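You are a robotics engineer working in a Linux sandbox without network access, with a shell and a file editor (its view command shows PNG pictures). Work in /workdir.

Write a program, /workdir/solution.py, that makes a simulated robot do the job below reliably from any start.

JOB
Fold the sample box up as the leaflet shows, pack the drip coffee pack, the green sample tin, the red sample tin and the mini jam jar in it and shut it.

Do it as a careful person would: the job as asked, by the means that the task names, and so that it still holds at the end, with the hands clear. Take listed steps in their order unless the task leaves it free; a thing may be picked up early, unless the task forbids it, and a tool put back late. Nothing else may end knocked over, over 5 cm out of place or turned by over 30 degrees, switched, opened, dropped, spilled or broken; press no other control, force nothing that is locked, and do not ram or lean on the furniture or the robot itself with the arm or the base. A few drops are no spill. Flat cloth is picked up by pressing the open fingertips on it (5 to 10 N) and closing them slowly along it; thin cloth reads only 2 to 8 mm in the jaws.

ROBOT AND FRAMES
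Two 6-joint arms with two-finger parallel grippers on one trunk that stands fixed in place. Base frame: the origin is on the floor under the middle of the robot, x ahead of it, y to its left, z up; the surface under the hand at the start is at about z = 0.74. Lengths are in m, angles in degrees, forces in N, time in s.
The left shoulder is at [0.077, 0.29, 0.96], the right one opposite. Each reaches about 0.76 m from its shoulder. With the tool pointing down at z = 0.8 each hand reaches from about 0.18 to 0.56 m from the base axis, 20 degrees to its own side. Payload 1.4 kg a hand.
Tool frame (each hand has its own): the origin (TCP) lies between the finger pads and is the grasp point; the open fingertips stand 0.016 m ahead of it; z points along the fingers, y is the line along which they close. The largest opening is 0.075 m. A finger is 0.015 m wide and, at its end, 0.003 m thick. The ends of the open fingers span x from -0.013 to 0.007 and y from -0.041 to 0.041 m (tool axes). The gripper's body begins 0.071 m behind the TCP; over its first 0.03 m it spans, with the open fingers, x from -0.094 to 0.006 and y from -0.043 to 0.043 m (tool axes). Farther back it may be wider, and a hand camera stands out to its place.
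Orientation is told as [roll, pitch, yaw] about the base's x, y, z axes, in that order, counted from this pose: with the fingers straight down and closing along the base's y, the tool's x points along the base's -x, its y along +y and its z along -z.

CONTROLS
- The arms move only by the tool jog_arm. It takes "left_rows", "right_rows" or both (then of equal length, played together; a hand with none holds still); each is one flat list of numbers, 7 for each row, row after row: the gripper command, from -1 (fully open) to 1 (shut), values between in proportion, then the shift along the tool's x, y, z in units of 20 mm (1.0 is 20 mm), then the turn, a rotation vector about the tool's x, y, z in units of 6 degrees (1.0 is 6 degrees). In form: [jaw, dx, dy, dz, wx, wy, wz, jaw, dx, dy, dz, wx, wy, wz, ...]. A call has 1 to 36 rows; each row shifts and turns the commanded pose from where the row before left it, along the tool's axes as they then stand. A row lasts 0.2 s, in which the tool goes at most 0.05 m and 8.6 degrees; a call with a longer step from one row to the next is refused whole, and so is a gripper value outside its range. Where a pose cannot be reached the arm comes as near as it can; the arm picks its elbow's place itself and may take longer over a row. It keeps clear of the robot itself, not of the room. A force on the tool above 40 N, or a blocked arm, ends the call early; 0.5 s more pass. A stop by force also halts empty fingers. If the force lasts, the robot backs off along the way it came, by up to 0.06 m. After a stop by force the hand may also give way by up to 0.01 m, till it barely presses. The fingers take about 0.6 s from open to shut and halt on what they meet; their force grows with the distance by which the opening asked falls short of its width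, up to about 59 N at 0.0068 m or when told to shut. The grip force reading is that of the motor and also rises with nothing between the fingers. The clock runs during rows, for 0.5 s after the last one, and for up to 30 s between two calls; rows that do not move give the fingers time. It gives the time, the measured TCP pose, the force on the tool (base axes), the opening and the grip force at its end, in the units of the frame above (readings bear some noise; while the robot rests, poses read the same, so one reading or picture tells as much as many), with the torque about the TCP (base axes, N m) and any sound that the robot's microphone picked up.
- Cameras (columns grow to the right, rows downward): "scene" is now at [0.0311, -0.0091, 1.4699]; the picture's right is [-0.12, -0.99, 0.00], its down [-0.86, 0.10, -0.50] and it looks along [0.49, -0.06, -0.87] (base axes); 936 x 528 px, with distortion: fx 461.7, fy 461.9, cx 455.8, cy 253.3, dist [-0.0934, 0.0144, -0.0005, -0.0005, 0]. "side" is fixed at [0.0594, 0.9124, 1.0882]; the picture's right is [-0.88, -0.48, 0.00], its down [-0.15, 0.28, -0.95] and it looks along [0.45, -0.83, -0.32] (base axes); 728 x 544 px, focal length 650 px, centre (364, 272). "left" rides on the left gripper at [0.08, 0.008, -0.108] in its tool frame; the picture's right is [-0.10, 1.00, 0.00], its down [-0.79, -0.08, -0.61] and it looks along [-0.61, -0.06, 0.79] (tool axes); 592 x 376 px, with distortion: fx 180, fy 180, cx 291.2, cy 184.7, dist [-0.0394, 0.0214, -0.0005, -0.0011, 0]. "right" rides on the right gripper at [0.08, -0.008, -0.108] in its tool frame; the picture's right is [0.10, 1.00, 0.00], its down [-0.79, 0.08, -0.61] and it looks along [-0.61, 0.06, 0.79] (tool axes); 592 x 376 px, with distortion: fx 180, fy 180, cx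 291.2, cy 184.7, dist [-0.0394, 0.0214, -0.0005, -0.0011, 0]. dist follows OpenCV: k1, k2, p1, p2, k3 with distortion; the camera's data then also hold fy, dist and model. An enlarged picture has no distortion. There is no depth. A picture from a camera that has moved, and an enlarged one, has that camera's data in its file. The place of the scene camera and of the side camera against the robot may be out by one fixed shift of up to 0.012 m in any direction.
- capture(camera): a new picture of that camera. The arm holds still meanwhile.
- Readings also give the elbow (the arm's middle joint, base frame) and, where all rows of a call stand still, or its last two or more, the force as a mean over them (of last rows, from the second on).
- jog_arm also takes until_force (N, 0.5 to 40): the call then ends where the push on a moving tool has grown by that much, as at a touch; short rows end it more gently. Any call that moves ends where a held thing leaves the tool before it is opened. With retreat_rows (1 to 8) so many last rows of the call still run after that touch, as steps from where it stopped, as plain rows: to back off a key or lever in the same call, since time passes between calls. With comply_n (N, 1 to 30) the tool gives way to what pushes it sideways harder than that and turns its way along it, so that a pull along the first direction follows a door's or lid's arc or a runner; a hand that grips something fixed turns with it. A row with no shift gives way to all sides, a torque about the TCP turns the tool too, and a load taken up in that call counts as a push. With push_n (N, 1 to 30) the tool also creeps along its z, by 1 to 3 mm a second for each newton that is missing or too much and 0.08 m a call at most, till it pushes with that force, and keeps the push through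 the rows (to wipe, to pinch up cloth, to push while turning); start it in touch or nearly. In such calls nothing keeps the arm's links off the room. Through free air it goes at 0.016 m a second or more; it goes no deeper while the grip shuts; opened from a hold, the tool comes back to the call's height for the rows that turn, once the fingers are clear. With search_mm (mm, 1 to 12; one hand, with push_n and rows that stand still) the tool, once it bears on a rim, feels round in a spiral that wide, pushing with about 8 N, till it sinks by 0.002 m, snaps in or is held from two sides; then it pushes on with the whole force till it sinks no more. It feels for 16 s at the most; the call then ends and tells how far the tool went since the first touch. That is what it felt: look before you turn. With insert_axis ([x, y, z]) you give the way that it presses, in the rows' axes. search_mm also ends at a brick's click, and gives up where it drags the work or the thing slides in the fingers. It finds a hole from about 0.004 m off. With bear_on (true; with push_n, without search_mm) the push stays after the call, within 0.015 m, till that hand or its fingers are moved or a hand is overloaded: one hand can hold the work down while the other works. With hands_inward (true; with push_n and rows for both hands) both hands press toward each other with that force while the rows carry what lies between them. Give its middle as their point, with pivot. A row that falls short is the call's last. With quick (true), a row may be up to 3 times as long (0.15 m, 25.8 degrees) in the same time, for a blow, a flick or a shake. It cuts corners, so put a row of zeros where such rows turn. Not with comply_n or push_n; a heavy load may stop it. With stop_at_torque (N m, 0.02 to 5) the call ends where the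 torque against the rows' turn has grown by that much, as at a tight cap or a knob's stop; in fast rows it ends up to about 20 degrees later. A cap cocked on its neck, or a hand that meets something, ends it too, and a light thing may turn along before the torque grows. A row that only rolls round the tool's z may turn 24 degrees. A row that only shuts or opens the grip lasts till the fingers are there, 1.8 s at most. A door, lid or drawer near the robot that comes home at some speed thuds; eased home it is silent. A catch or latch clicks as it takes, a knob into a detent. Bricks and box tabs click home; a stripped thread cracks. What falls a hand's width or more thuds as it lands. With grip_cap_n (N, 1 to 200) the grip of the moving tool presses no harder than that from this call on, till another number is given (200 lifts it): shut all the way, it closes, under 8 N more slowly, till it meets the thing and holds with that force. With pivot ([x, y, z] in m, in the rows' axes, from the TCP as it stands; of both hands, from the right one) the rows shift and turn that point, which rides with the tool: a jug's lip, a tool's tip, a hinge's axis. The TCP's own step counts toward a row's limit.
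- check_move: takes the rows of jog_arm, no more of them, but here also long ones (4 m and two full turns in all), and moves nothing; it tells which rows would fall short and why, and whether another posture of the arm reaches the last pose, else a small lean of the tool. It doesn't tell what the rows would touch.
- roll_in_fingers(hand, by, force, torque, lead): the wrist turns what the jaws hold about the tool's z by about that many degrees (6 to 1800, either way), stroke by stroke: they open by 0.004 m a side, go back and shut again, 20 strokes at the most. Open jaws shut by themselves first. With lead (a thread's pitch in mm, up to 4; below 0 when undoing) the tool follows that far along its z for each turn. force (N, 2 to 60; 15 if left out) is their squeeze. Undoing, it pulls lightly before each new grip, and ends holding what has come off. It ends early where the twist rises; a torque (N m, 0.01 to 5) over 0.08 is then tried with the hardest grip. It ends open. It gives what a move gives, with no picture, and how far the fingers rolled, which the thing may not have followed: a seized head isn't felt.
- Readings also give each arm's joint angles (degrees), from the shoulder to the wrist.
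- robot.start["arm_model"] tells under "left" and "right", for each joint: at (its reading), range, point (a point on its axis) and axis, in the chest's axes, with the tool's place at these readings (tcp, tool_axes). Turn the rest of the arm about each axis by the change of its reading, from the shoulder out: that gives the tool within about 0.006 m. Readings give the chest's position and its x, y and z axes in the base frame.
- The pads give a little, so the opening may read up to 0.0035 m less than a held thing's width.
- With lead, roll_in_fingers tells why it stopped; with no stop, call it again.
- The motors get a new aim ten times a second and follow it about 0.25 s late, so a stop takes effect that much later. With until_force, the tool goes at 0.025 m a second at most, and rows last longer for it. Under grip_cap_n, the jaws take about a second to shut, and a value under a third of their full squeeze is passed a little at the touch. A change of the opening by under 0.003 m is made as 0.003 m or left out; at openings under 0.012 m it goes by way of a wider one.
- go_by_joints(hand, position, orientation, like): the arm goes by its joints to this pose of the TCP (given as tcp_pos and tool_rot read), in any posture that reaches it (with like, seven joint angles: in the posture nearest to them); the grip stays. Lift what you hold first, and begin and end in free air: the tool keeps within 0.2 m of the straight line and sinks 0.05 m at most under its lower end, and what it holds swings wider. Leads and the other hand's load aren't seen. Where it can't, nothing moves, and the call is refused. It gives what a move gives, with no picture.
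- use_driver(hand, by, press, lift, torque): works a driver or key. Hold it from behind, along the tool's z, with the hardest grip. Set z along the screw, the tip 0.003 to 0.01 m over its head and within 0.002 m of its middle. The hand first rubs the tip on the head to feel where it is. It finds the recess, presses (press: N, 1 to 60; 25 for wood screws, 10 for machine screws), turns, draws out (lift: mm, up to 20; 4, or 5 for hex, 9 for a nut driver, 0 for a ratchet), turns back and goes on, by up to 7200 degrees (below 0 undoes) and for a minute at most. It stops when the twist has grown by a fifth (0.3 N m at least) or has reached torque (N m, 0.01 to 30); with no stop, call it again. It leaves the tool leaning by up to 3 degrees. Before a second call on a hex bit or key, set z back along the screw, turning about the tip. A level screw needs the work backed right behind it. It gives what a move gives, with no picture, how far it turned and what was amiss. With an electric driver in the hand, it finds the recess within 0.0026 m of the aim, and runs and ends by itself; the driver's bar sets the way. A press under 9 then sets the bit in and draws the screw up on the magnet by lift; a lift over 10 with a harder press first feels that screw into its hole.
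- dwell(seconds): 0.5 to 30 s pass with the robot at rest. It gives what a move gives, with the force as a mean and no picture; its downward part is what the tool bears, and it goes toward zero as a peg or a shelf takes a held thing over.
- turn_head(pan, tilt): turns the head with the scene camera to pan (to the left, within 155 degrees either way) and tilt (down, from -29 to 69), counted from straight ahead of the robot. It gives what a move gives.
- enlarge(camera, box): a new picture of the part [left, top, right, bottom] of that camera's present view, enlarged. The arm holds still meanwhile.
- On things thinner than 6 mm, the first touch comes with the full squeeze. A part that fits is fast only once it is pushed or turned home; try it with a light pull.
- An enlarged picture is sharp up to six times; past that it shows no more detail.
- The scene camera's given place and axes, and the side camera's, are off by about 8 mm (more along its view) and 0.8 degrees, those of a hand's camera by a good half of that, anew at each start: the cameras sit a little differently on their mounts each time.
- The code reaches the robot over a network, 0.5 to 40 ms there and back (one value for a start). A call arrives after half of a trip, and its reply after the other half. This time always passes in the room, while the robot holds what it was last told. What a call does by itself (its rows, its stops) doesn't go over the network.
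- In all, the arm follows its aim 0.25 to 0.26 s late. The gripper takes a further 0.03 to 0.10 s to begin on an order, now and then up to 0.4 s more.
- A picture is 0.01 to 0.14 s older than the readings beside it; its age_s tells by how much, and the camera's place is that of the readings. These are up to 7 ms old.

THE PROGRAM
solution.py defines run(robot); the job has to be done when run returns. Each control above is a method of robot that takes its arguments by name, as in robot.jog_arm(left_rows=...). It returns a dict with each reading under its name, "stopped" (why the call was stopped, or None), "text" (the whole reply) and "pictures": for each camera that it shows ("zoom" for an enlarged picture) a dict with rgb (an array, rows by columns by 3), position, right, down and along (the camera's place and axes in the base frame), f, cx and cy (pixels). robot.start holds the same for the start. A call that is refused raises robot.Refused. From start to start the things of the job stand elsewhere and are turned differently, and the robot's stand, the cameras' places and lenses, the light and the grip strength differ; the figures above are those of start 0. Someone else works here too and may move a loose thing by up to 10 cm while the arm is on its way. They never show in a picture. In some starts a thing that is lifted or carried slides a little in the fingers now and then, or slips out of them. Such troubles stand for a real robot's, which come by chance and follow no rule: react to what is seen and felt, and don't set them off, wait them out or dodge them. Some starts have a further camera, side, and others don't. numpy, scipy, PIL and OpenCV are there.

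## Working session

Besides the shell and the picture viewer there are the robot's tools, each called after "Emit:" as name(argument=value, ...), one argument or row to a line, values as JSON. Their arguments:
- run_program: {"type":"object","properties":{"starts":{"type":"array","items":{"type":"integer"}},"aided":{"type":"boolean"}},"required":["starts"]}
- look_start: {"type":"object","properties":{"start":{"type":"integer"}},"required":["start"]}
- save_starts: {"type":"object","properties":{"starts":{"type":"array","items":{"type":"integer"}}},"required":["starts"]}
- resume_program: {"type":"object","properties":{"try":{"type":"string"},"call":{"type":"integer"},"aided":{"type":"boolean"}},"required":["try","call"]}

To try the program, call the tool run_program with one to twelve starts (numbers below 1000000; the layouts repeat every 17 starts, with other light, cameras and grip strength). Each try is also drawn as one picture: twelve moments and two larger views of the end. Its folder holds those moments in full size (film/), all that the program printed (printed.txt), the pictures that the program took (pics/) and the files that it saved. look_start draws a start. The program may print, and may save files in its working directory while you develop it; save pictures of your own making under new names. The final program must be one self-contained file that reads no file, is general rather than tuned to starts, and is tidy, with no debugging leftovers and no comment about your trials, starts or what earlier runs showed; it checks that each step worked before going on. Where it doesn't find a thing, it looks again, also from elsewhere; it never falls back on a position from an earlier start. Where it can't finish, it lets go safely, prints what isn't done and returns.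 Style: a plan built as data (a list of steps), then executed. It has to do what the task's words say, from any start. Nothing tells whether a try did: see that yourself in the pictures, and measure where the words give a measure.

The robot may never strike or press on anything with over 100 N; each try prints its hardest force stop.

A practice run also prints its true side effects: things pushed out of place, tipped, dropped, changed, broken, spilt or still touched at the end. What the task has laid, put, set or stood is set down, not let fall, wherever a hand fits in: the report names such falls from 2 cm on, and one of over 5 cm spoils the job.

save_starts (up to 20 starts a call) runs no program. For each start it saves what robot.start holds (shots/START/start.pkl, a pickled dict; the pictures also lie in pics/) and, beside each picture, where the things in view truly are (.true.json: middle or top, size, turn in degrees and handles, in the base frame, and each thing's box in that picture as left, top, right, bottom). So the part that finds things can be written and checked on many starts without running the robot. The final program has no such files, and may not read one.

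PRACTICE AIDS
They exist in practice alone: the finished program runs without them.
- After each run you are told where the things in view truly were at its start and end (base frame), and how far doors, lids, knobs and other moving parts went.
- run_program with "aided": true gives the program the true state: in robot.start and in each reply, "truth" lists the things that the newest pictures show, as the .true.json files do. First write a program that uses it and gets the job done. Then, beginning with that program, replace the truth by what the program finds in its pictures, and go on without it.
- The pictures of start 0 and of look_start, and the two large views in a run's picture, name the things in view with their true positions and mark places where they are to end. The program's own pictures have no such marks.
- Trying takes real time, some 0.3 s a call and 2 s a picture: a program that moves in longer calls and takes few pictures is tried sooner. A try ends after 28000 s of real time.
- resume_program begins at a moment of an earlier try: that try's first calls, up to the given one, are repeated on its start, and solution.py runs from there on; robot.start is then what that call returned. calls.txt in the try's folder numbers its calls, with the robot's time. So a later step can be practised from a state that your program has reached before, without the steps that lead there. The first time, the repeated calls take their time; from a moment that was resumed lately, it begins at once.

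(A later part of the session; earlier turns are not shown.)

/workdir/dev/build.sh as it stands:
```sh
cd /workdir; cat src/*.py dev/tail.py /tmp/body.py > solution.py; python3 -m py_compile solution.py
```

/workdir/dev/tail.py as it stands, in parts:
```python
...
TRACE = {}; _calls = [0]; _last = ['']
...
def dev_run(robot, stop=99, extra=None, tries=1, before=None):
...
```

```bash
cd /workdir; cat src/h_lid.py
```

```text
# ---------------------------------------------------------------------------- packing

def packing_pose(job):
    """Where the lid's edges are folded and the box is packed."""
    corners = [(0.137, 0.145), (0.137, 0.265), (0.07, 0.325), (0.09, 0.0)]
    return work_pose(job, (0.385, 0.06, -15), corners, (-0.0815, 0.205))


def is_packed(job, sample):
    """Whether the right hand's camera shows the sample standing in its place in the box."""
    x, y, yaw, leans = sample.slot
    if not job.box.contains(sample.place):
        return False
    job.watch(job.right, lambda box: grasp(box.at(x, y, HALF), box.yaw + yaw, leans[0], 0.06).raised(0.075))
    sample.place = job.box.at(x, y, HALF)
    if fit_sample(job.look(job.right), sample, 0.02) > 0.7:
        corners = job.box.of(sample.solid(sample.yaw) + sample.place)
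        return bool((np.abs(corners[:, :2] - (0, 0.003)) < (0.079, 0.066)).all())
    find_samples(job, [sample])
    return False


def pack(job, name):
    """Put a sample in its place in the box."""
    sample = next(sample for sample in job.samples if sample.name == name)
    x, y, yaw, leans = sample.slot

    def put(_, lean):
        return grasp(job.box.at(x, y, HALF), job.box.yaw + yaw, lean, OPEN)

    job.park(job.left)
    for _ in range(6):
        if is_packed(job, sample):
            return
        bring_back(job)
        if choose_grasp(job, sample, put, leans):
            carry(job, sample, put, leans, 0.072)
        else:
            set_aside(job, sample, partial(within_reach, job))
    raise Trouble(f"the {name} does not get into the box")


# ---------------------------------------------------------------------------- the lid

SPRUNG = {"back wall": 46, "lid": 20, "flap": 52}      # a lid that has not caught comes to rest about so


class Lid:
    """Aims about the lid, for the angles `back` of the back wall and `lid` of the lid's own crease."""

    def __init__(self, box, along=0.0):
        self.plane, self.flap = Plane(box, "back wall", along), np.clip(box.angle["flap"], 45, 68)

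    @staticmethod
    def spot(back, lid, reach, gap=0.0):
        """A place on the lid's outer face."""
        return 0.0505 * ray(back) + reach * ray(back + lid) - gap * ray(back + lid + 90)

    def pinching(self, back, lid, pull=0, reach=0.021, width=0.003, squeeze=OPEN, **more):
        """The flap lies between the left hand's fingers."""
        plane, total = self.plane, back + lid
        flap = total + np.interp(total, (0, 30), (self.flap, 47))
        return Aim(plane.at(*self.spot(back, lid, 0.1483) + reach * ray(flap)), plane.axes(flap - 90, -min(28, 12 + 0.3 * total)),
                   width, 0, plane.way(*pull * ray(total + 60)), squeeze=squeeze, **more)

    def pushing(self, back, lid, reach, tilt, push, gap=0.003):
        """The left hand's closed fingers push the lid."""
        plane = self.plane
        return Aim(plane.at(*self.spot(back, lid, reach, gap)), plane.axes(-tilt, np.interp(tilt, (15, 30), (-15, -28))), 0, 0,
                   plane.way(*push * ray(back + lid + 90)))

    def tucking(self, y, push=0, tilt=17, z=0.063):
        """The upright back of the right hand's closed fingers meets the flap's edge."""
        return Aim(self.plane.at(y - 0.079, z), self.plane.axes(tilt, -12), 0, 0, self.plane.way(push, 0))


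def look_at_lid(job):
    """Measure the lid from behind; returns the angles of its two creases."""
    job.watch(job.left, lambda box: Lid(box).pushing(20, 0, 0.22, 40, 0), {"back wall": (0, 95), "lid": (0, 95)})
    return job.box.angle["back wall"], job.box.angle["lid"]


def hold_box(job):
    """Hold the box down by a tin in it, leaning out of the lid's way."""
    tin = next(sample for sample in job.samples if sample.name == "green tin")
    hold_down(job, job.right, (*tin.slot[:2], HALF + tin.size[2]), job.box.axes.T @ turn(X, 45) @ tool(), 0, 11)


def lay_lid_flat(job):
    """If the lid stands up, push it back and press it to the table."""
    if job.box.angle["back wall"] < 10:
        return
    job.park(job.right, wide=True)
    back, lid = look_at_lid(job)
    if back + lid > 140:
        raise Trouble("the lid is stuck half shut")
    hand, aims = job.left, Lid(job.box)
    reach = aims.spot(back, lid, 0.135, -0.075)
    before = Aim(aims.plane.at(*reach), aims.plane.axes(0, -15), 0)
    hand.travel(before.raised(0.07), 0.26)
    pushes = [aims.pushing(*row, 0.12, 0, -push, -0.004) for *row, push in
              ((0.6 * back, lid, 1), (0.2 * back, lid, 1.5), (0, 0.7 * lid, 2), (0, 0.3 * lid, 3), (0, 0, 6))]
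    hand.insist(before, *pushes, step=0.02)
    job.link.wait(5)
    hand.let_go(0.12)
    if sum(look_at_lid(job)) > 50:
        raise Trouble("the lid does not lie down")


def crease_back_wall(job):
    """Pull the lid up by its flap, till it stays high enough for a finger to get under it."""
    hand = job.left
    for attempt in range(5):
        back, lid = look_at_lid(job)
        if back + lid > 22 - 2 * attempt:
            return back, lid
        aims = Lid(job.box)
        hand.insist(aims.pinching(back, lid, 0, 0.065, 0.03, 0))
        hand.settle(0.003)
        hand.insist(aims.pinching(back, lid, 0, 0.021, 0.03, 0), step=0.015)
        hand.settle(0.003)
        hand.insist(aims.pinching(back, lid, rows=3), rest=5, grip=12)
        hand.trim = np.zeros(6)
        hand.insist(*[aims.pinching(angle, 5, 2) for angle in np.linspace(back + 8, 65, 6)], step=0.025)
        job.link.wait(4)
        free = partial(aims.pinching, 30, 3, 0, width=0.06, squeeze=0)
        hand.insist(aims.pinching(50, 4, 1), aims.pinching(34, 3), free(rows=3), free(reach=0.085), rest=0)
        job.box.angle["back wall"] = 32
    raise Trouble("the back wall does not come up")


def swing_lid(job, back, lid):
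    """Push the back wall up and the lid over, till the flap hangs above the front wall."""
    hand, aims = job.left, Lid(job.box)
    under = aims.pushing(back, lid, 0.115, 48, 0, 0.05)
    under.tip[2] = max(under.tip[2], TABLE + 0.02)
    hand.insist(under.but(tip=under.tip + aims.plane.way(0.06, 0)), under)
    hand.trim = np.zeros(6)
    raising = [(15, 25, 0.11, 52, 1.5), (30, 25, 0.095, 54, 2), (46, 25, 0.07, 54, 2.5), (62, 25, 0.045, 52, 3.2),
               (78, 22, 0.04, 48, 3.5), (90, 18, 0.04, 45, 3.5)]
    hand.insist(*[aims.pushing(*row) for row in raising if row[0] + row[1] > back + lid + 5], step=0.025)
    job.link.wait(4)
    offset = hand.follow([aims.pushing(90, angle, reach, 42, push) for angle, reach, push in
                          ((14, 0.075, 2.5), (16, 0.125, 2), (26, 0.128, 2.2), (34, 0.125, 1.8))], tolerance=0.005, most=0.015, tries=2)
    job.link.wait(3)
    held = job.right.aim.raised(0)
    if not job.right.insist(held, held.but(tip=held.tip - 0.05 * held.axes[:, 2]), held.but(tip=held.tip - 0.12 * Y + 0.06 * Z), rest=0):
        job.park(job.right)
    hand.follow([aims.pushing(90, *row, 1.7) for row in ((45, 0.118, 38), (56, 0.108, 34), (66, 0.097, 30))],
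                offset, 0.003, 0.015, tries=2)


def look_at_flap(job):
    """Measure the lid and its flap from beside the front wall."""
    job.watch(job.right, lambda box: Lid(box, -0.01).tucking(-0.135, 0, 22, 0.07), {"lid": (44, 97), "flap": (-5, 110)})
    return job.box.angle["lid"], job.box.angle["flap"]


def lower_lid(job, angle, push, offset=NONE):
    return job.left.follow([Lid(job.box).pushing(90, angle, 0.075, 35, push)], offset, 0.003, 0.015, tries=2)


def tuck_flap(job):
    """Guide the flap in behind the front wall as the lid comes down, unless it holds the lid down already."""
    hand, offset = job.right, lower_lid(job, 64, 3)
    job.box.angle.update({"back wall": 90, "lid": 64})
    lid, _ = look_at_flap(job)
    if lid < 50 or job.box.angle["back wall"] < 78:
        raise Trouble("the lid is stuck")
    if lid > 76:
        return False
    offset = lower_lid(job, 64, 3.5, offset)
    tucking = Lid(job.box, -0.01).tucking
    hand.insist(tucking(-0.112, 0, 12))
    hand.settle(0.003)
    hand.trim = np.zeros(6)
    lead = hand.follow([tucking(*row) for row in ((-0.096, 1, 12), (-0.084, 2, 12), (-0.073, 2.5, 15), (-0.063, 2.8, 18))],
                       tolerance=0.003, most=0.012, tries=2)
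    offset = lower_lid(job, 70, 5, offset)
    hand.follow([tucking(-0.063, 2.8, 19)], lead, 0.003, 0.012, tries=2)
    lower_lid(job, 80, 4, lower_lid(job, 76, 5, offset))
    hand.insist(tucking(-0.085), tucking(-0.13, z=0.07), rest=0)
    job.box.angle["lid"] = 85
    return True


def press_lid(job, seconds):
    """Press the lid home, then lift the finger a little; returns the angle at which the lid stays."""
    pushing = Lid(job.box).pushing
    job.left.insist(pushing(90, 90, 0.075, 30, 8).but(rows=4))
    job.link.wait(seconds)
    job.left.insist(pushing(90, 90, 0.075, 30, 0), pushing(90, 68, 0.075, 35, 0))
    job.link.wait(5)
    lid, flap = look_at_flap(job)
    return lid if flap > 58 else 0


def is_shut(job):
    """Whether the scene camera sees the outline of a shut box, and card all over it."""
    view = job.stand_back()
    job.box = fit_box([view], job.box, ()) or job.box
    hull = np.zeros_like(view.card)
    cv2.fillConvexPoly(hull, cv2.convexHull(view.project(np.vstack(job.box.outlines())).round().astype(np.int32)), 1)
    card = cv2.morphologyEx(view.card, cv2.MORPH_CLOSE, np.ones((7, 7))) & cv2.dilate(hull, np.ones((25, 25)))
    return (card & hull).sum() > 0.85 * (card | hull).sum()


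def shut_lid(job):
    job.park(job.right)
    hold_box(job)
    swing_lid(job, *crease_back_wall(job))
    with suppress(Trouble):
        tuck_flap(job)
        for attempt in range(6):
            lid, flap = look_at_flap(job)
            if (lid < 76 or flap < 58) and tuck_flap(job):
                continue
            if press_lid(job, 5 + 5 * attempt) > 88.5 - attempt:
                break
    job.left.insist(*[Lid(job.box).pushing(90, angle, 0.085, tilt, 0) for angle, tilt in ((55, 36), (30, 42), (0, 45))], rest=0)
    if not is_shut(job):
        job.box.angle.update(SPRUNG)
        raise Trouble("the lid does not stay shut")
```

```bash
cd /workdir; cat src/*.py > solution.py; cat /tmp/seq.py | head -30; awk '$1>=270 && $1<=640' runs/162_start75/log.txt | cut -c1-170 | head -70
```

```text
import glob,re,sys
key={'6':'R','8':'L','11':'T','16':'Fl','17':'RW','18':'LW'}
for n in sys.argv[1].split(','):
  for f in sorted(glob.glob(f'/workdir/runs/{n}_*/log.txt')):
    step=None; seq={}
    for l in open(f):
        if ' == ' in l: step=l.split()[2]
        elif step in key and 'fit [' in l:
            m=re.search(rf' {key[step]}=-?\d+(?:/(-?\d+))?',l)
            if m: seq.setdefault(step,[]).append(m.group(1) or m.group(0).split('=')[1])
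            else: seq.setdefault(step,[]).append('*')
    print(f.split('/')[-2][-6:].replace('tart','').replace('art',''),' | '.join(' '.join(seq.get(s,[])[1:]) for s in sys.argv[2].split(',')))
274    !! stopped in row 7 (left hand): the held thing left the tool stroke
284   fit [-6.7 -0.5] -0 err [-14.9 -23.4] -0.3 R=74/76 (0.2s)
284 == 7 set the box straight (call 226, real 461) [0.419 0.175 y-7 t0 R=76]
287   fit [-0.5 -2.5] -0 err [-15.4 -25.9] -0.3  (0.1s)
297   fit [4.6 3.1] -1 err [-15.3 -25.2] -0.9  (0.1s)
297 == 8 fold the left wall up (call 236, real 478) [0.422 0.164 y-3 t0 R=76]
300   fit [-1.4  1.2] 0 err [-16.7 -24. ] -0.6 L=-1/0 (0.3s)
311   fit [-0.5  0.1] -0 err [-16.1 -24. ] -0.7 L=0/0 (0.3s)
324   fit [-0.6  1.1] 0 err [-15.7 -22.8] -0.6 L=-0/0 (0.3s)
338   fit [-0.8 -0.7] -0 err [-15.6 -23.6] -0.6 L=-0/0 (0.3s)
350   fit [-0.5  0.7] -0 err [-15.  -22.8] -0.6 L=0/0 (0.3s)
362   fit [-0.5  0.8] 0 err [-15.5 -22. ] -0.6 L=0/0 (0.3s)
374   fit [-1.4 -1.4] -0 err [-15.9 -24.4] -0.6 L=9/8 (0.3s)
388   fit [-2.1  0.2] 0 err [-17.1 -24.2] -0.5 L=28/28 (0.3s)
402   fit [-2.3 -1.4] -1 err [-15.4 -23.6] -0.3 L=12/12 (0.3s)
415   fit [ 0.7 -0.6] 0 err [-16.7 -24.1] -0.2 L=27/28 (0.3s)
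428   fit [-3.3 -1.2] -1 err [-15.9 -24.3] -0.4 L=12/11 (0.3s)
442   fit [0.1 0.3] 0 err [-16.9 -24.1] -0.2 L=27/28 (0.3s)
455   fit [-4.7 -1.6] -1 err [-15.6 -23.7] -0.6 L=12/11 (0.3s)
468   fit [-0.9  0.2] 0 err [-16.5 -23.5] -0.5 L=30/30 (0.3s)
480   fit [-1.9 -0.9] -1 err [-15.5 -24.4] -0.2 L=12/11 (0.3s)
485   fit [1. 0.] -0 err [-14.5 -24.4] -0.3  (0.1s)
496   fit [3. 1.] -1 err [-16.  -24.4] -0.9  (0.1s)
500   fit [-1.8 -0.9] 0 err [-17.8 -25.3] -0.8 L=11/12 (0.3s)
514   fit [-5.  -0.8] -2 err [-15.7 -23.1] -0.7 L=12/11 (0.3s)
527   fit [-0.9 -1.4] -0 err [-16.7 -24.4] -0.7 L=29/30 (0.3s)
540   fit [-3. -1.] -1 err [-16.7 -24.5] -0.5 L=12/11 (0.3s)
555   fit [-0.3 -0.1] 0 err [-16.  -24.6] -0.5 L=29/30 (0.3s)
567 FAILED Trouble('the left wall does not stay up') [('fold', 1499)] [0.407 0.156 y-7 t0 L=12 R=76]
575 == 8 fold the left wall up (call 451, real 859) [0.407 0.156 y-7 t0 L=12 R=76]
578   fit [-3.1 -1.1] -1 err [-16.1 -24.7] -0.1 L=12/12 (0.3s)
584    !! stopped in row 5 (left hand): force 40 N stroke
589    !! stopped in row 9 (left hand): force 40 N stroke
594   fit [6.4 0.9] -0 err [-15.7 -22.8] -0.3 L=31/31 (0.3s)
606   fit [-0.7 -1.3] 0 err [-16.4 -25.1] -0.2 L=39/40 (0.3s)
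627   fit [-2.2  2.7] -0 err [-17.6 -22.4] -0.3 L=80/79 (0.3s)
627 == 9 fold the back ears in (call 487, real 930) [0.412 0.156 y-7 t0 L=79 R=75]
630   fit [0.5 2. ] 0 err [-17.1 -20.4] -0.3  (0.1s)
638   fit [ 0.7 -2.7] -0 err [-16.4 -23.2] -0.3 RBe=-3/-1 (0.1s)
```

```bash
cd /workdir; awk '$1>=800 && $1<=1010' runs/162_start75/log.txt | cut -c1-200 | head -60
```

```text
801   fit [-0.3 -4.1] 0 err [-18.8 -21.2] -0.1 T=15/15 (0.3s)
805   fit [1.1 0.6] -0 err [-17.6 -20.7] -0.2  (0.1s)
814   fit [0.8 1.1] -1 err [-17.1 -20.3] 0.0  (0.1s)
819   fit [-0.8 -1.4] 0 err [-17.9 -21.7] 0.1 T=15/15 (0.3s)
833   fit [-0.4  0.2] 0 err [-18.3 -20.5] 0.2 T=18/18 (0.3s)
833 == 12 close the front wall (call 650, real 1244) [0.420 0.156 y-4 t0 L=78 R=76 LFe=76 RFe=71 LBe=95 RBe=94 T=18]
836   fit [ 0.1 -1.6] -0 err [-18.2 -22. ] -0.1  (0.1s)
843   fit [ 1.  -0.7] -0 err [-17.2 -18.8] -0.2 F=1/-0 T=16/18 (0.9s)
860   fit [-1.6 -4. ] 0 err [-18.8 -23.7] -0.1 F=34/33 T=20/19 (1.0s)
880   fit [-0.1 -0.9] -0 err [-18.9 -24.6] -0.3 F=27/21 T=38/45 (0.9s)
920   fit FAILED [0.423 0.191 y-4 t0 L=73 R=69 LFe=76 RFe=71 LBe=94 RBe=94 F=20 T=45]
922   fit FAILED [0.423 0.191 y-4 t0 L=73 R=69 LFe=76 RFe=71 LBe=94 RBe=94 F=20 T=45]
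924   fit [ 6.3 42.7] -0 err [-15.5 -19.9] -0.5 F=46/20 T=61/45 (0.4s)
927   fit FAILED [0.423 0.191 y-4 t0 L=73 R=69 LFe=76 RFe=71 LBe=94 RBe=94 F=20 T=45]
930   fit FAILED [0.423 0.191 y-4 t0 L=73 R=69 LFe=76 RFe=71 LBe=94 RBe=94 F=20 T=45]
932   fit FAILED [0.423 0.191 y-4 t0 L=73 R=69 LFe=76 RFe=71 LBe=94 RBe=94 F=20 T=45]
935   fit FAILED [0.423 0.191 y-4 t0 L=73 R=69 LFe=76 RFe=71 LBe=94 RBe=94 F=20 T=45]
935 FAILED Trouble('the box is lost from sight') [('close_front_wall', 1771), ('hold_base', 1518), ('hold_down', 1507), ('watch', 1058)] [0.423 0.191 y-4 t0 L=73 R=69 LFe=76 RFe=71 LBe=94 RBe=94 F=20 
943 == 12 close the front wall (call 742, real 1431) [0.423 0.191 y-4 t0 L=73 R=69 LFe=76 RFe=71 LBe=94 RBe=94 F=20 T=45]
945   fit FAILED [0.423 0.191 y-4 t0 L=73 R=69 LFe=76 RFe=71 LBe=94 RBe=94 F=20 T=45]
947   fit FAILED [0.423 0.191 y-4 t0 L=73 R=69 LFe=76 RFe=71 LBe=94 RBe=94 F=20 T=45]
949   fit [0.8 0.3] 0 err [-14.7 -19.6] -0.5 F=46/20 T=61/45 (0.5s)
952   fit FAILED [0.423 0.191 y-4 t0 L=73 R=69 LFe=76 RFe=71 LBe=94 RBe=94 F=20 T=45]
955   fit [ 0.2 -0.5] -0 err [-14.6 -20.1] -0.5 F=46/20 T=61/45 (0.5s)
957   fit FAILED [0.423 0.191 y-4 t0 L=73 R=69 LFe=76 RFe=71 LBe=94 RBe=94 F=20 T=45]
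960   fit FAILED [0.423 0.191 y-4 t0 L=73 R=69 LFe=76 RFe=71 LBe=94 RBe=94 F=20 T=45]
960 FAILED Trouble('the box is lost from sight') [('close_front_wall', 1771), ('hold_base', 1518), ('hold_down', 1507), ('watch', 1058)] [0.423 0.191 y-4 t0 L=73 R=69 LFe=76 RFe=71 LBe=94 RBe=94 F=20 
964 == 12 close the front wall (call 768, real 1463) [0.423 0.191 y-4 t0 L=73 R=69 LFe=76 RFe=71 LBe=94 RBe=94 F=20 T=45]
967   fit FAILED [0.423 0.191 y-4 t0 L=73 R=69 LFe=76 RFe=71 LBe=94 RBe=94 F=20 T=45]
968   fit FAILED [0.423 0.191 y-4 t0 L=73 R=69 LFe=76 RFe=71 LBe=94 RBe=94 F=20 T=45]
971   fit FAILED [0.423 0.191 y-4 t0 L=73 R=69 LFe=76 RFe=71 LBe=94 RBe=94 F=20 T=45]
974   fit FAILED [0.423 0.191 y-4 t0 L=73 R=69 LFe=76 RFe=71 LBe=94 RBe=94 F=20 T=45]
976   fit [ 0.3 -0.1] 0 err [-14.2 -20.2] -0.5 F=46/20 T=61/45 (0.4s)
979   fit FAILED [0.423 0.191 y-4 t0 L=73 R=69 LFe=76 RFe=71 LBe=94 RBe=94 F=20 T=45]
982   fit [-0.2 -0.2] -0 err [-14.5 -20.4] -0.5 F=46/20 T=61/45 (0.4s)
988   fit FAILED [0.423 0.191 y-4 t0 L=73 R=69 LFe=76 RFe=71 LBe=94 RBe=94 F=20 T=45]
990   fit FAILED [0.423 0.191 y-4 t0 L=73 R=69 LFe=76 RFe=71 LBe=94 RBe=94 F=20 T=45]
993   fit [ 0.2 -0. ] 0 err [-14.3 -20.4] -0.5 F=46/20 T=61/45 (0.4s)
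996   fit FAILED [0.423 0.191 y-4 t0 L=73 R=69 LFe=76 RFe=71 LBe=94 RBe=94 F=20 T=45]
998   fit [-0.1  0. ] -0 err [-14.4 -20.4] -0.5 F=46/20 T=61/45 (0.4s)
1001   fit FAILED [0.423 0.191 y-4 t0 L=73 R=69 LFe=76 RFe=71 LBe=94 RBe=94 F=20 T=45]
1004   fit [-0.2 -0.1] -0 err [-14.6 -20.5] -0.5 F=46/20 T=61/45 (0.5s)
```

```bash
cd /workdir; sed -n '/^def refine/,$p' src/b_sight.py
```

```text
def refine(views, box, reaches, slide=0.03, bend=None, ignore=()):
    """Fit the box's place, the cameras' poses and the creases named in `bend` to the edges.

    `slide`, each view's `sway` and the values of `bend` tell how uncertain they are; `reaches`
    are the distances (mm) over which edges are sought, round by round.  Returns for each
    view the share of the expected edges that were found, and their number."""
    bend = bend or {}
    sways = [[view.sway[0]] * 3 + [np.radians(view.sway[1])] * 3 for view in views]
    spread = np.r_[slide, slide, 8 * slide, np.radians(list(bend.values())), np.ravel(sways)]
    total = np.zeros(len(spread))
    for reach in reaches:
        blocks = []
        for k, view in enumerate(views):
            edges = Edges(view, box, ignore)
            pixels = max(2, round(0.001 * reach * view.focal[0] / np.linalg.norm(box.centre - view.eye)))
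            offset, found, known = edges.match(pixels)
            grad = edges.gradient()
            columns = [grad[:, :2], np.cross(edges.place - box.centre, grad)[:, 2:]]
            for name in bend:
                axes, shift = (f[NAMES.index(name)] for f in edges.frames)
                lever = edges.place - axes @ PANELS[name].hinge - shift
                moved = np.isin(edges.index, [NAMES.index(n) for n in carried_by(name)])
                columns.append((moved * (np.cross(lever, grad) @ axes @ PANELS[name].axis))[:, None])
            own = -np.c_[grad, np.cross(edges.place - view.eye, grad)]
            columns += [own * (i == k) for i in range(len(views))]
            blocks.append((np.hstack(columns) * spread, offset, found * edges.weight * np.where(edges.outer, 0.3, 0.06),
                           np.full(len(offset), pixels), edges.outer & known, edges.outer & found, np.full(len(offset), k)))
        jacobian, offset, trust, pixels, known, found, source = (np.concatenate(part) for part in zip(*blocks))
        step = np.zeros(len(spread))
        for share in np.geomspace(1, 1 / 6, 6):
            weight = trust / (1 + ((offset - jacobian @ step) / np.maximum(0.7, share * pixels)) ** 2)
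            step = np.linalg.solve(jacobian.T @ (weight[:, None] * jacobian) + np.eye(len(step)),
                                   jacobian.T @ (weight * offset) - total)
        found &= np.abs(offset - jacobian @ step) < 1.5
        total += step
        place, creases, cameras = np.split(step * spread, [3, 3 + len(bend)])
        box.centre[:2] += place[:2]
        box.yaw += np.degrees(place[2])
        for name, change in zip(bend, creases):
            box.angle[name] += np.degrees(change)
        for view, change in zip(views, cameras.reshape(-1, 6)):
            view.nudge(change[:3], change[3:])
    counts = np.bincount(source[found], minlength=len(views))
    return counts / np.maximum(np.bincount(source[known | found], minlength=len(views)), 1), counts


def search_box(view, box, yaws, reach=1.0, step=0.004):
    """Find the box by its silhouette, within `reach` of where it was thought to be."""
    grid = table_grid((-0.1, 0.95), (-0.5, 0.95), step)
    evidence = view.from_above(view.card.astype(np.float32) - view.bare, grid)
    distance = np.linalg.norm((grid - box.centre)[..., :2], axis=-1)
    half = int(0.36 / step)
    best = (-np.inf,)
    for yaw in yaws:
        trial = Box(box.centre, yaw, box.angle)
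        shape = np.zeros((2 * half + 1,) * 2, np.float32)
        for outline in trial.outlines():
            cells = (view.on_plane(outline) - box.centre)[:, 1::-1] / step + half
            cv2.fillConvexPoly(shape, (cells * 16).round().astype(np.int32), 1, shift=4)
        pattern = 1.6 * shape - 0.6 * cv2.dilate(shape, np.ones((9, 9)))
        score = cv2.filter2D(evidence, -1, pattern, borderType=cv2.BORDER_CONSTANT) / np.abs(pattern).sum()
        score -= 0.1 * distance + (distance > reach)
        cell = np.unravel_index(score.argmax(), score.shape)
        best = max(best, (score[cell], yaw, tuple(grid[cell])))
    box.yaw, box.centre[:2] = best[1], best[2][:2]


def fit_box(views, box, unsure):
    """The box as the views show it, or None.  `unsure` gives the range of each crease that may have moved."""
    loose = [n for name in unsure for n in carried_by(name)]
    bend = {name: 8 if name in unsure else 3 for name in NAMES[1:] if name in unsure or box.angle[name] > 12}
    cameras, fits = [(view.eye, view.axes) for view in views], []
    for reach in (0, 0.05, 0.25):
        trial = box.copy()
        for view, camera in zip(views, cameras):
            view.eye, view.axes = camera
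        if reach:
            search_box(views[0], trial, box.yaw + np.linspace(-1, 1, 21) * (10 + 140 * reach), reach)
        refine(views[:1], trial, (22, 14, 8), ignore=loose)
        refine(views, trial, (8, 5, 3), ignore=loose)
        for name in list(unsure) * min(2, len(unsure)):
            angles = np.arange(*unsure[name], 4.0)
            trials = [Box(trial.centre, trial.yaw, {**trial.angle, name: angle}) for angle in angles]
            trial.angle[name] = angles[np.argmax([sum(agreement(view, t) for view in views) for t in trials])]
        shares, counts = refine(views, trial, (6, 4, 2, 2), bend=bend)
        share = (counts.sum() / np.maximum(counts / np.maximum(shares, 0.01), 1).sum())
        if share > 0.7 and counts.sum() > 50:
            fits.append((share * counts.sum(), reach, trial))
            if share > 0.82:
                break
    return max(fits)[2] if fits else None
```

```bash
cd /workdir; python3 /tmp/seq.py 162 6,8,16,17,18; grep " cal " runs/162_start75/log.txt | cut -c1-220; grep " cal " runs/162_start78/log.txt | cut -c1-220; cat > /tmp/body.py <<'E'
def run(robot):
    TRACE['left wall']=('L',[0,1,2])
    n=[0]; global stroke
    _s=stroke
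    def stroke(*a, **k):
        n[0]+=1
        if n[0]>9: raise ValueError
        return _s(*a, **k)
    dev_run(robot, stop=9)
E
sh dev/build.sh
```

```text
121 9 22 27 29 29 32 32 * * 32 33 33 15 28 29 72 | 22 33 78 | 5 30 * * 30 64 | 5 25 33 69 69 * * 69 88 | 3 28 38 89
75 12 29 38 72 * * 73 76 | 0 0 0 0 0 8 28 12 28 11 28 11 30 11 * * 12 11 30 11 30 12 31 40 79 | 8 32 63 | 6 14 27 * * 27 37 80 * * 79 87 | 0 5 28 86 90
76 0 6 21 27 32 72 81 | 14 25 36 67 79 | 5 26 32 65 | 6 17 20 27 26 32 * * 32 33 74 90 | 1 5 23 35 80 * * 80 88
77 12 30 72 80 | 18 34 42 69 79 | 13 33 66 | 8 26 * * 26 36 86 88 | * * 0 25 36 86 90
78 0 4 16 26 30 68 * * 68 73 | 10 24 37 78 | 2 6 26 34 66 | 4 18 24 25 29 73 87 | * * 0 0 0 0 0 0 * * 0 0 0 0 0 0 * * 0 0 0 0 0 0 * * 0 0 0 0 0 0 * * 0 0 1 0 4 21 34 80 * * 80 89
79 3 3 15 29 41 73 81 | 7 24 34 78 | 7 28 64 | 5 11 23 26 34 84 88 | 0 * * 0 0 0 0 0 1 18 * * 18 32 78 88
80 14 29 40 79 | 10 26 35 78 | 7 27 59 | 7 24 32 77 90 | 4 * * 4 25 37 85 90
81 14 31 70 * * 70 80 | 20 34 79 | 5 30 59 | 5 31 33 72 * * 71 88 | 7 32 85 90
82 5 26 36 77 | 6 22 33 42 79 | 2 16 33 61 | 1 7 23 30 70 89 | 6 24 36 84 87
83 4 24 32 76 | 19 32 43 79 | 6 28 38 64 | 6 24 28 29 29 30 30 * * 30 29 29 29 29 29 32 32 * * 32 68 85 | 3 8 26 * * * 26 34 84 90
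84 5 25 35 78 | 15 30 39 79 | 3 22 30 63 | 6 23 34 79 * * 79 88 | 2 3 3 7 26 37 85 91
91 4 19 33 76 | 14 28 37 78 | 5 28 61 | 4 9 24 32 71 90 | 3 12 30 82 88
23 cal left 7 [ 0.5 -0.1 -0.   0.9 -0.2 -2.2] [ -9.1 -18.5   1.9] [9.6 1.8 0.8] [0.1 0.3 0. ] [0.6 1.3 1.5 0.6 2.6 2.4 2.8]
47 cal right 7 [-1.   0.   0.1  1.8 -1.5  3.1] [-11.8 -21.5  -1.8] [-4.3  2.9  8.9] [0.3 0.5 0. ] [1.4 0.8 1.6 1.  1.4 1.6 2. ]
25 cal left 7 [-0.2 -0.1  0.  -1.5  1.7  1.2] [-3.7 -7.   2.5] [ 1.1 -2.2 -0.4] [-0.2  0.4  0. ] [1.1 1.4 1.  0.8 1.8 0.9 0.8]
48 cal right 7 [ 0.6 -0.   0.1  0.8  1.2 -1.4] [ 8.5 -2.5  1.2] [-5.   3.8  4. ] [ 0.4  0.4 -0.1] [1.6 1.  1.5 0.4 1.1 1.  2.5]
```

Emit:
resume_program(
  try="162_start75",
  call=236,
  aided=true,
)

```text
start 75: the program ran to its end; ended at 347 s after 35 calls; force stops 0; side effects: none; picture: runs/163_start75/film.png
truly, at the start (base frame, m): sample box middle [0.464, 0.292, 0.741], turned -2.0 degrees; drip coffee pack middle [0.442, -0.17, 0.754], turned 165.0 degrees; sample box inside top [0.465, 0.294, 0.743], turned -2.0 degrees; sample tin middle [0.531, -0.031, 0.754], turned 179.0 degrees; sample tin middle [0.407, -0.069, 0.754], turned 104.0 degrees; mini jam jar middle [0.531, 0.048, 0.757], turned -122.0 degrees; sample box left front ear middle [0.349, 0.192, 0.741], turned to -0.0 degrees (shut 90.0, open 0.0); sample box left side middle [0.353, 0.297, 0.741], turned to 0.0 degrees (shut 90.0, open 0.0); sample box front wall middle [0.46, 0.188, 0.741], turned to -0.0 degrees (shut 90.0, open 0.0); sample box left back ear middle [0.357, 0.4, 0.741], turned to 0.0 degrees (shut 90.0, open 0.0); sample box wall top middle [0.459, 0.159, 0.741], turned to -0.0 degrees (shut 90.0, open 0.0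); sample box inner wall middle [0.458, 0.132, 0.741], turned to 0.0 degrees (shut 90.0, open 0.0); sample box back wall middle [0.469, 0.396, 0.741], turned to -0.0 degrees (shut 90.0, open 0.0); sample box right front ear middle [0.571, 0.182, 0.741], turned to -0.0 degrees (shut 90.0, open 0.0); sample box right side middle [0.576, 0.287, 0.741], turned to 0.0 degrees (shut 90.0, open 0.0); sample box left lid wing middle [0.372, 0.503, 0.741], turned to 0.0 degrees (shut 90.0, open 0.0)
truly, at the end (base frame, m): sample box middle [0.417, 0.164, 0.742], turned -4.0 degrees; drip coffee pack middle [0.457, -0.27, 0.754], turned 179.0 degrees; sample box inside top [0.417, 0.166, 0.743], turned -4.0 degrees; sample tin middle [0.542, -0.26, 0.755], turned 179.0 degrees; sample tin middle [0.352, -0.239, 0.755], turned 104.0 degrees; mini jam jar middle [0.54, -0.347, 0.757], turned -122.0 degrees; sample box left side middle [0.326, 0.17, 0.766], turned to 79.0 degrees (shut 90.0, open 0.0); sample box left back ear middle [0.332, 0.274, 0.766], turned to -1.2 degrees (shut 90.0, open 0.0); sample box left front ear middle [0.318, 0.065, 0.766], turned to -1.1 degrees (shut 90.0, open 0.0); sample box back wall middle [0.423, 0.268, 0.742], turned to -0.0 degrees (shut 90.0, open 0.0); sample box front wall middle [0.41, 0.06, 0.742], turned to 0.0 degrees (shut 90.0, open 0.0); sample box wall top middle [0.408, 0.032, 0.742], turned to -0.0 degrees (shut 90.0, open 0.0); sample box right side middle [0.509, 0.158, 0.766], turned to 75.7 degrees (shut 90.0, open 0.0); sample box inner wall middle [0.406, 0.004, 0.742], turned to 0.0 degrees (shut 90.0, open 0.0); sample box right back ear middle [0.516, 0.262, 0.766], turned to -1.1 degrees (shut 90.0, open 0.0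); sample box right front ear middle [0.503, 0.054, 0.766], turned to -1.1 degrees (shut 90.0, open 0.0)
truly, parts that move: sample box left front ear turns from 90 (shut) to 0 (open) degrees: -0 at the start, -2.6 to -0 on the way, -1.1 at the end; sample box left side turns from 90 (shut) to 0 (open) degrees: 0 at the start, 0 to 135.7 on the way, 79 at the end; sample box front wall turns from 90 (shut) to 0 (open) degrees: -0 at the start, -0 to 0.2 on the way, 0 at the end; sample box left back ear turns from 90 (shut) to 0 (open) degrees: 0 at the start, -2.6 to 0.1 on the way, -1.2 at the end; sample box wall top turns from 90 (shut) to 0 (open) degrees: -0 at the start, -0 to -0 on the way, -0 at the end; sample box inner wall turns from 90 (shut) to 0 (open) degrees: 0 at the start, 0 to 0 on the way, 0 at the end; sample box back wall turns from 90 (shut) to 0 (open) degrees: -0 at the start, -0 to 0.1 on the way, -0 at the end; sample box right front ear turns from 90 (shut) to 0 (open) degrees: -0 at the start, -1.1 to -0 on the way, -1.1 at the end
```

```bash
cd /workdir; cut -c1-130 runs/163_start75/log.txt | head -24; echo; sed -n '237,262p' runs/162_start75/calls.txt | cut -c1-200; echo;  sed -n '237,250p' runs/163_start75/calls.txt | cut -c1-200
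```

```text
297 resumed /workdir/runs/162_start75/steps.pkl fold the left wall up 0.1
297 == 8 fold the left wall up (call 236, real 287) [0.422 0.164 y-3 t0 R=76]
300   fit [-0.7  0.4] 0 err [-16.  -24.8] -0.6 L=-1/0 (0.3s)
302      l stroke [-67  -1  10] [-141   -1    6] w75 g0 [16 25] 0 L=0
303      l stroke [-73   2   3] [-148    2    1] w74 g0 [16 25] 0 L=0
306      l stroke [-80   3   3] [-144    2    1] w64 g12 [12 25] 0 L=0
308      l stroke [-82   2   5] [-122    2   40] w53 g0 [12 25] 0 L=19
311      l stroke [-86   3   8] [-161    3   14] w75 g0 [12 25] 0 L=19
314   fit [-4.2  3.2] -0 err [-16.3 -21.6] 0.2 L=19/19 (0.3s)
316      l stroke [-64  -1  13] [-139   -2   12] w75 g0 [16 22] 0 L=19
316      l stroke [-66   0   9] [-141    0    9] w75 g0 [16 22] 0 L=19
318      l stroke [-74   4  -1] [-148    4    1] w75 g0 [16 22] 0 L=19
320      l stroke [-73   4   1] [-140    4    1] w67 g14 [15 22] 0 L=18
322      l stroke [-71   3   4] [-114    3   39] w55 g0 [15 22] 0 L=71
325      l stroke [-71   3  10] [-146    3   16] w75 g0 [15 22] 0 L=33
326   fit [-0.1 -3.4] -0 err [-15.4 -25. ] 0.1 L=33/33 (0.3s)
328      l stroke [-58  -1  12] [-133   -1   12] w75 g0 [15 25] 0 L=33
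329      l stroke [-61   1   9] [-136    1   10] w75 g0 [15 25] 0 L=33
330      l stroke [-66   3   1] [-140    3    3] w74 g0 [15 25] 0 L=33
333      l stroke [-67   3   3] [-126    4    3] w59 g4 [15 25] 0 L=48
336      l stroke [-65   3   5] [-88   3  24] w30 g0 [15 25] 0 L=116
338      l stroke [-68   4   6] [-79   4  16] w14 g5 [15 25] 0 L=135
346      l stroke [-68   3  13] [-142    3   18] w75 g0 [15 25] 0 L=79
347   fit [-3.5  3. ] 0 err [-18.9 -22. ] 0.1 L=80/79 (0.3s)

237 297.5 s jog_arm
238 298.9 s go_by_joints
239 299.8 s jog_arm
240 299.8 s capture
241 299.9 s capture
242 301.4 s jog_arm
243 303.0 s jog_arm
244 304.9 s jog_arm
245 307.2 s jog_arm
246 309.7 s jog_arm
247 311.1 s jog_arm
248 311.1 s capture
249 311.1 s capture
250 312.7 s jog_arm
251 313.6 s jog_arm
252 314.5 s jog_arm
253 316.1 s jog_arm
254 318.0 s jog_arm
255 320.3 s jog_arm
256 322.8 s jog_arm
257 324.1 s jog_arm
258 324.2 s capture
259 324.2 s capture
260 325.8 s jog_arm
261 326.7 s jog_arm
262 327.6 s jog_arm

237 297.6 s jog_arm
238 299.1 s go_by_joints
239 300.0 s jog_arm
240 300.0 s capture
241 300.1 s capture
242 301.7 s jog_arm
243 303.2 s jog_arm
244 305.7 s jog_arm
245 308.5 s jog_arm
246 311.1 s jog_arm
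247 312.2 s jog_arm
248 312.9 s go_by_joints
249 313.9 s jog_arm
250 313.9 s capture
```

```bash
cd /workdir; grep "== 18\|== 22\|== 23" runs/162_start78/log.txt | cut -c1-150; awk '$1>=855 && $1<=1010' runs/162_start78/log.txt | cut -c1-120 | head -24; awk '$1>=1440 && $1<=1560' runs/162_start78/log.txt | cut -c1-160 | head -40; cat > /tmp/body.py <<'E'
def run(robot):
    TRACE['left wing']=('LW Lid B',[0,1,2])
    n=[0]; global stroke
    _s=stroke
    def stroke(*a, **k):
        n[0]+=1
        if n[0]>7: raise ValueError
        return _s(*a, **k)
    dev_run(robot, stop=19)
E
sh dev/build.sh
```

```text
868 == 18 fold the left wing up (call 654, real 1435) [0.373 0.050 y-11 t0 L=89 R=89 LFe=90 RFe=90 LBe=92 RBe=95 F=90 T=79 I=100 Fl=65 RW=87]
1167 == 18 fold the left wing up (call 890, real 1830) [0.381 0.063 y-15 t0 L=89 R=90 LFe=90 RFe=90 LBe=92 RBe=95 F=90 T=79 I=100 Fl=65 RW=86]
1470 == 22 pack the jam jar (call 1122, real 2206) [0.381 0.062 y-15 t0 L=89 R=90 LFe=90 RFe=90 LBe=91 RBe=95 F=90 T=79 I=100 Fl=65 LW=89 RW=86]
1522 == 22 pack the jam jar (call 1173, real 2267) [0.384 0.062 y-15 t0 L=89 R=89 LFe=90 RFe=90 LBe=91 RBe=95 F=90 T=79 I=100 Fl=65 LW=89 RW=86]
1557 == 23 shut the lid (call 1206, real 2307) [0.384 0.062 y-15 t0 L=89 R=89 LFe=90 RFe=90 LBe=91 RBe=95 F=90 T=79 I=100 Fl=65 LW=89 RW=86]
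868   fit [-1.2 -0.7] 0 err [ 2.9 -1.5] 1.0 RW=83/87 (0.3s)
868 == 18 fold the left wing up (call 654, real 1435) [0.373 0.050 y-11 t0 L=89 R=89 LFe=90 RFe=90 LBe=92 RBe=95 F=90 T=
871   fit [-0.7  0.4] -0 err [ 2.2 -1.1] 0.9 LW=-1/0 (0.4s)
875   fit [ 2.9 -2. ] -0 err [ 5.1 -3. ] 0.8  (0.1s)
885   fit [-0.8 -4.3] 0 err [ 3.6 -3. ] 0.7  (0.1s)
892   fit [-0.2  1.6] 0 err [ 3.5 -1.4] 0.7 LW=-1/0 (0.4s)
905   fit [-3.5  2.1] 0 err [ 3.  -1.3] 1.2 LW=-1/0 (0.4s)
917   fit [-2.8  1.6] 0 err [ 2.2 -0.7] 0.4 LW=-2/0 (0.4s)
929   fit [-2.9  1.2] 0 err [ 2.3 -0.4] 0.9 LW=-2/0 (0.4s)
943   fit [-2.3  0.6] 0 err [ 3.  -1.8] 1.2 LW=-2/0 (0.4s)
954   fit [-3.4  2.1] 0 err [ 1.7 -0.7] 0.5 LW=-1/0 (0.4s)
958   fit [ 1.8 -2. ] -0 err [ 3.4 -2.7] 0.3  (0.1s)
968   fit [ 3.1 -3.9] -0 err [ 4.5 -2.5] 1.1  (0.1s)
975   fit [-2.2  0.9] 0 err [ 2.3 -1.6] 1.2 LW=-0/0 (0.4s)
988   fit [-2.8  2.7] 0 err [2.5 0.1] 0.6 LW=-1/0 (0.4s)
1002   fit [-2.2  0. ] 0 err [ 3.3 -1.8] 1.0 LW=-1/0 (0.4s)
1443   fit [-0.4  1.6] -0 err [0.2 0.5] 0.4 F=81/90 (0.6s)
1443 == 21 pack the red tin (call 1099, real 2175) [0.381 0.062 y-15 t0 L=89 R=90 LFe=90 RFe=90 LBe=91 RBe=95 F=90 T=79 I=100 Fl=65 LW=89 RW=86]
1459   fit [1.3 0.6] 0 err [1.5 1.2] 0.4  (0.1s)
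1470   fit [-0.6  0.7] 0 err [0.9 1.9] 0.5  (0.1s)
1470 == 22 pack the jam jar (call 1122, real 2206) [0.381 0.062 y-15 t0 L=89 R=90 LFe=90 RFe=90 LBe=91 RBe=95 F=90 T=79 I=100 Fl=65 LW=89 RW=86]
1486   fit [0.1 0.9] -0 err [0.9 2.8] 0.5 T=73/79 (0.1s)
1496   fit [-0.5 -1.3] -0 err [0.4 1.5] 0.4  (0.1s)
1507   jam jar 0.85 [438.2  92.9] moved [8.6 7.6] err [9.2 5.9] z0.76 t0
1515 FAILED Trouble('the jam jar cannot be gripped') [('pack', 1822), ('carry', 1345), ('take', 1339)] [0.384 0.062 y-15 t0 L=89 R=89 LFe=90 RFe=90 LBe=91 RBe=9
1522 == 22 pack the jam jar (call 1173, real 2267) [0.384 0.062 y-15 t0 L=89 R=89 LFe=90 RFe=90 LBe=91 RBe=95 F=90 T=79 I=100 Fl=65 LW=89 RW=86]
1527   fit [ 5.5 -1.9] 0 err [ 2.9 -0.4] 0.8  (0.1s)
1527   jam jar 0.83 [436.4  98.8] moved [ 1.1 13.3] err [ 5.4 11.8] z0.76 t0
1544   fit [-0.5  1.8] 0 err [2.4 1.5] 0.9  (0.1s)
1557   fit [-0.8 -1.3] -0 err [1.6 0.2] 0.8  (0.1s)
1557 == 23 shut the lid (call 1206, real 2307) [0.384 0.062 y-15 t0 L=89 R=89 LFe=90 RFe=90 LBe=91 RBe=95 F=90 T=79 I=100 Fl=65 LW=89 RW=86]
```

Emit:
resume_program(
  try="162_start78",
  call=654,
  aided=true,
)

```text
start 78: the program ran to its end; ended at 1008 s after 108 calls; force stops 1, the hardest at 40 N; side effects: none; picture: runs/164_start78/film.png
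truly, at the start (base frame, m): sample box middle [0.375, 0.133, 0.741], turned -17.0 degrees; drip coffee pack middle [0.326, -0.266, 0.754], turned -36.0 degrees; sample box inside top [0.375, 0.135, 0.743], turned -17.0 degrees; sample tin middle [0.546, -0.169, 0.754], turned 74.0 degrees; sample tin middle [0.47, -0.285, 0.754], turned 63.0 degrees; mini jam jar middle [0.33, -0.143, 0.757], turned 97.0 degrees; sample box left front ear middle [0.238, 0.065, 0.741], turned to -0.0 degrees (shut 90.0, open 0.0); sample box wall top middle [0.337, 0.006, 0.741], turned to -0.0 degrees (shut 90.0, open 0.0); sample box front wall middle [0.345, 0.033, 0.741], turned to -0.0 degrees (shut 90.0, open 0.0); sample box inner wall middle [0.329, -0.02, 0.741], turned to 0.0 degrees (shut 90.0, open 0.0); sample box left side middle [0.268, 0.165, 0.741], turned to 0.0 degrees (shut 90.0, open 0.0); sample box right front ear middle [0.451, 0.001, 0.741], turned to -0.0 degrees (shut 90.0, open 0.0); sample box right side middle [0.482, 0.101, 0.741], turned to 0.0 degrees (shut 90.0, open 0.0); sample box left back ear middle [0.298, 0.265, 0.741], turned to 0.0 degrees (shut 90.0, open 0.0); sample box back wall middle [0.404, 0.233, 0.741], turned to -0.0 degrees (shut 90.0, open 0.0); sample box right back ear middle [0.511, 0.201, 0.741], turned to 0.0 degrees (shut 90.0, open 0.0)
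truly, at the end (base frame, m): sample box middle [0.379, 0.062, 0.742], turned -16.0 degrees; drip coffee pack middle [0.326, -0.266, 0.754], turned -36.0 degrees; sample box inside top [0.38, 0.063, 0.743], turned -16.0 degrees; sample tin middle [0.541, -0.324, 0.755], turned 74.0 degrees; sample tin middle [0.47, -0.285, 0.754], turned 63.0 degrees; mini jam jar middle [0.402, -0.325, 0.757], turned 97.0 degrees; sample box left lid wing middle [0.355, 0.283, 0.761], turned to 87.1 degrees (shut 90.0, open 0.0); sample box lid middle [0.434, 0.257, 0.741], turned to 0.0 degrees (shut 90.0, open 0.0); sample box lid flap middle [0.456, 0.337, 0.76], turned to 65.4 degrees (shut 90.0, open 0.0); sample box left back ear middle [0.342, 0.149, 0.767], turned to 91.9 degrees (shut 90.0, open 0.0); sample box back wall middle [0.407, 0.162, 0.742], turned to -0.0 degrees (shut 90.0, open 0.0); sample box right lid wing middle [0.515, 0.238, 0.761], turned to 86.5 degrees (shut 90.0, open 0.0); sample box right back ear middle [0.456, 0.117, 0.767], turned to 94.7 degrees (shut 90.0, open 0.0); sample box left side middle [0.295, 0.085, 0.767], turned to 88.7 degrees (shut 90.0, open 0.0); sample box wall top middle [0.359, -0.012, 0.792], turned to 79.1 degrees (shut 90.0, open 0.0); sample box left front ear middle [0.303, 0.004, 0.767], turned to 89.6 degrees (shut 90.0, open 0.0)
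truly, parts that move: sample box left front ear turns from 90 (shut) to 0 (open) degrees: -0 at the start, -1.3 to 129 on the way, 89.6 at the end; sample box wall top turns from 90 (shut) to 0 (open) degrees: -0 at the start, -0.1 to 97.4 on the way, 79.1 at the end; sample box front wall turns from 90 (shut) to 0 (open) degrees: -0 at the start, -0.1 to 92.2 on the way, 89.5 at the end; sample box inner wall turns from 90 (shut) to 0 (open) degrees: 0 at the start, -1.1 to 109.3 on the way, 99.9 at the end; sample box left side turns from 90 (shut) to 0 (open) degrees: 0 at the start, 0 to 134.9 on the way, 88.7 at the end; sample box right front ear turns from 90 (shut) to 0 (open) degrees: -0 at the start, -0 to 132.9 on the way, 89.6 at the end; sample box right side turns from 90 (shut) to 0 (open) degrees: 0 at the start, 0 to 124 on the way, 89.4 at the end; sample box left back ear turns from 90 (shut) to 0 (open) degrees: 0 at the start, -1.3 to 159.3 on the way, 91.9 at the end
```

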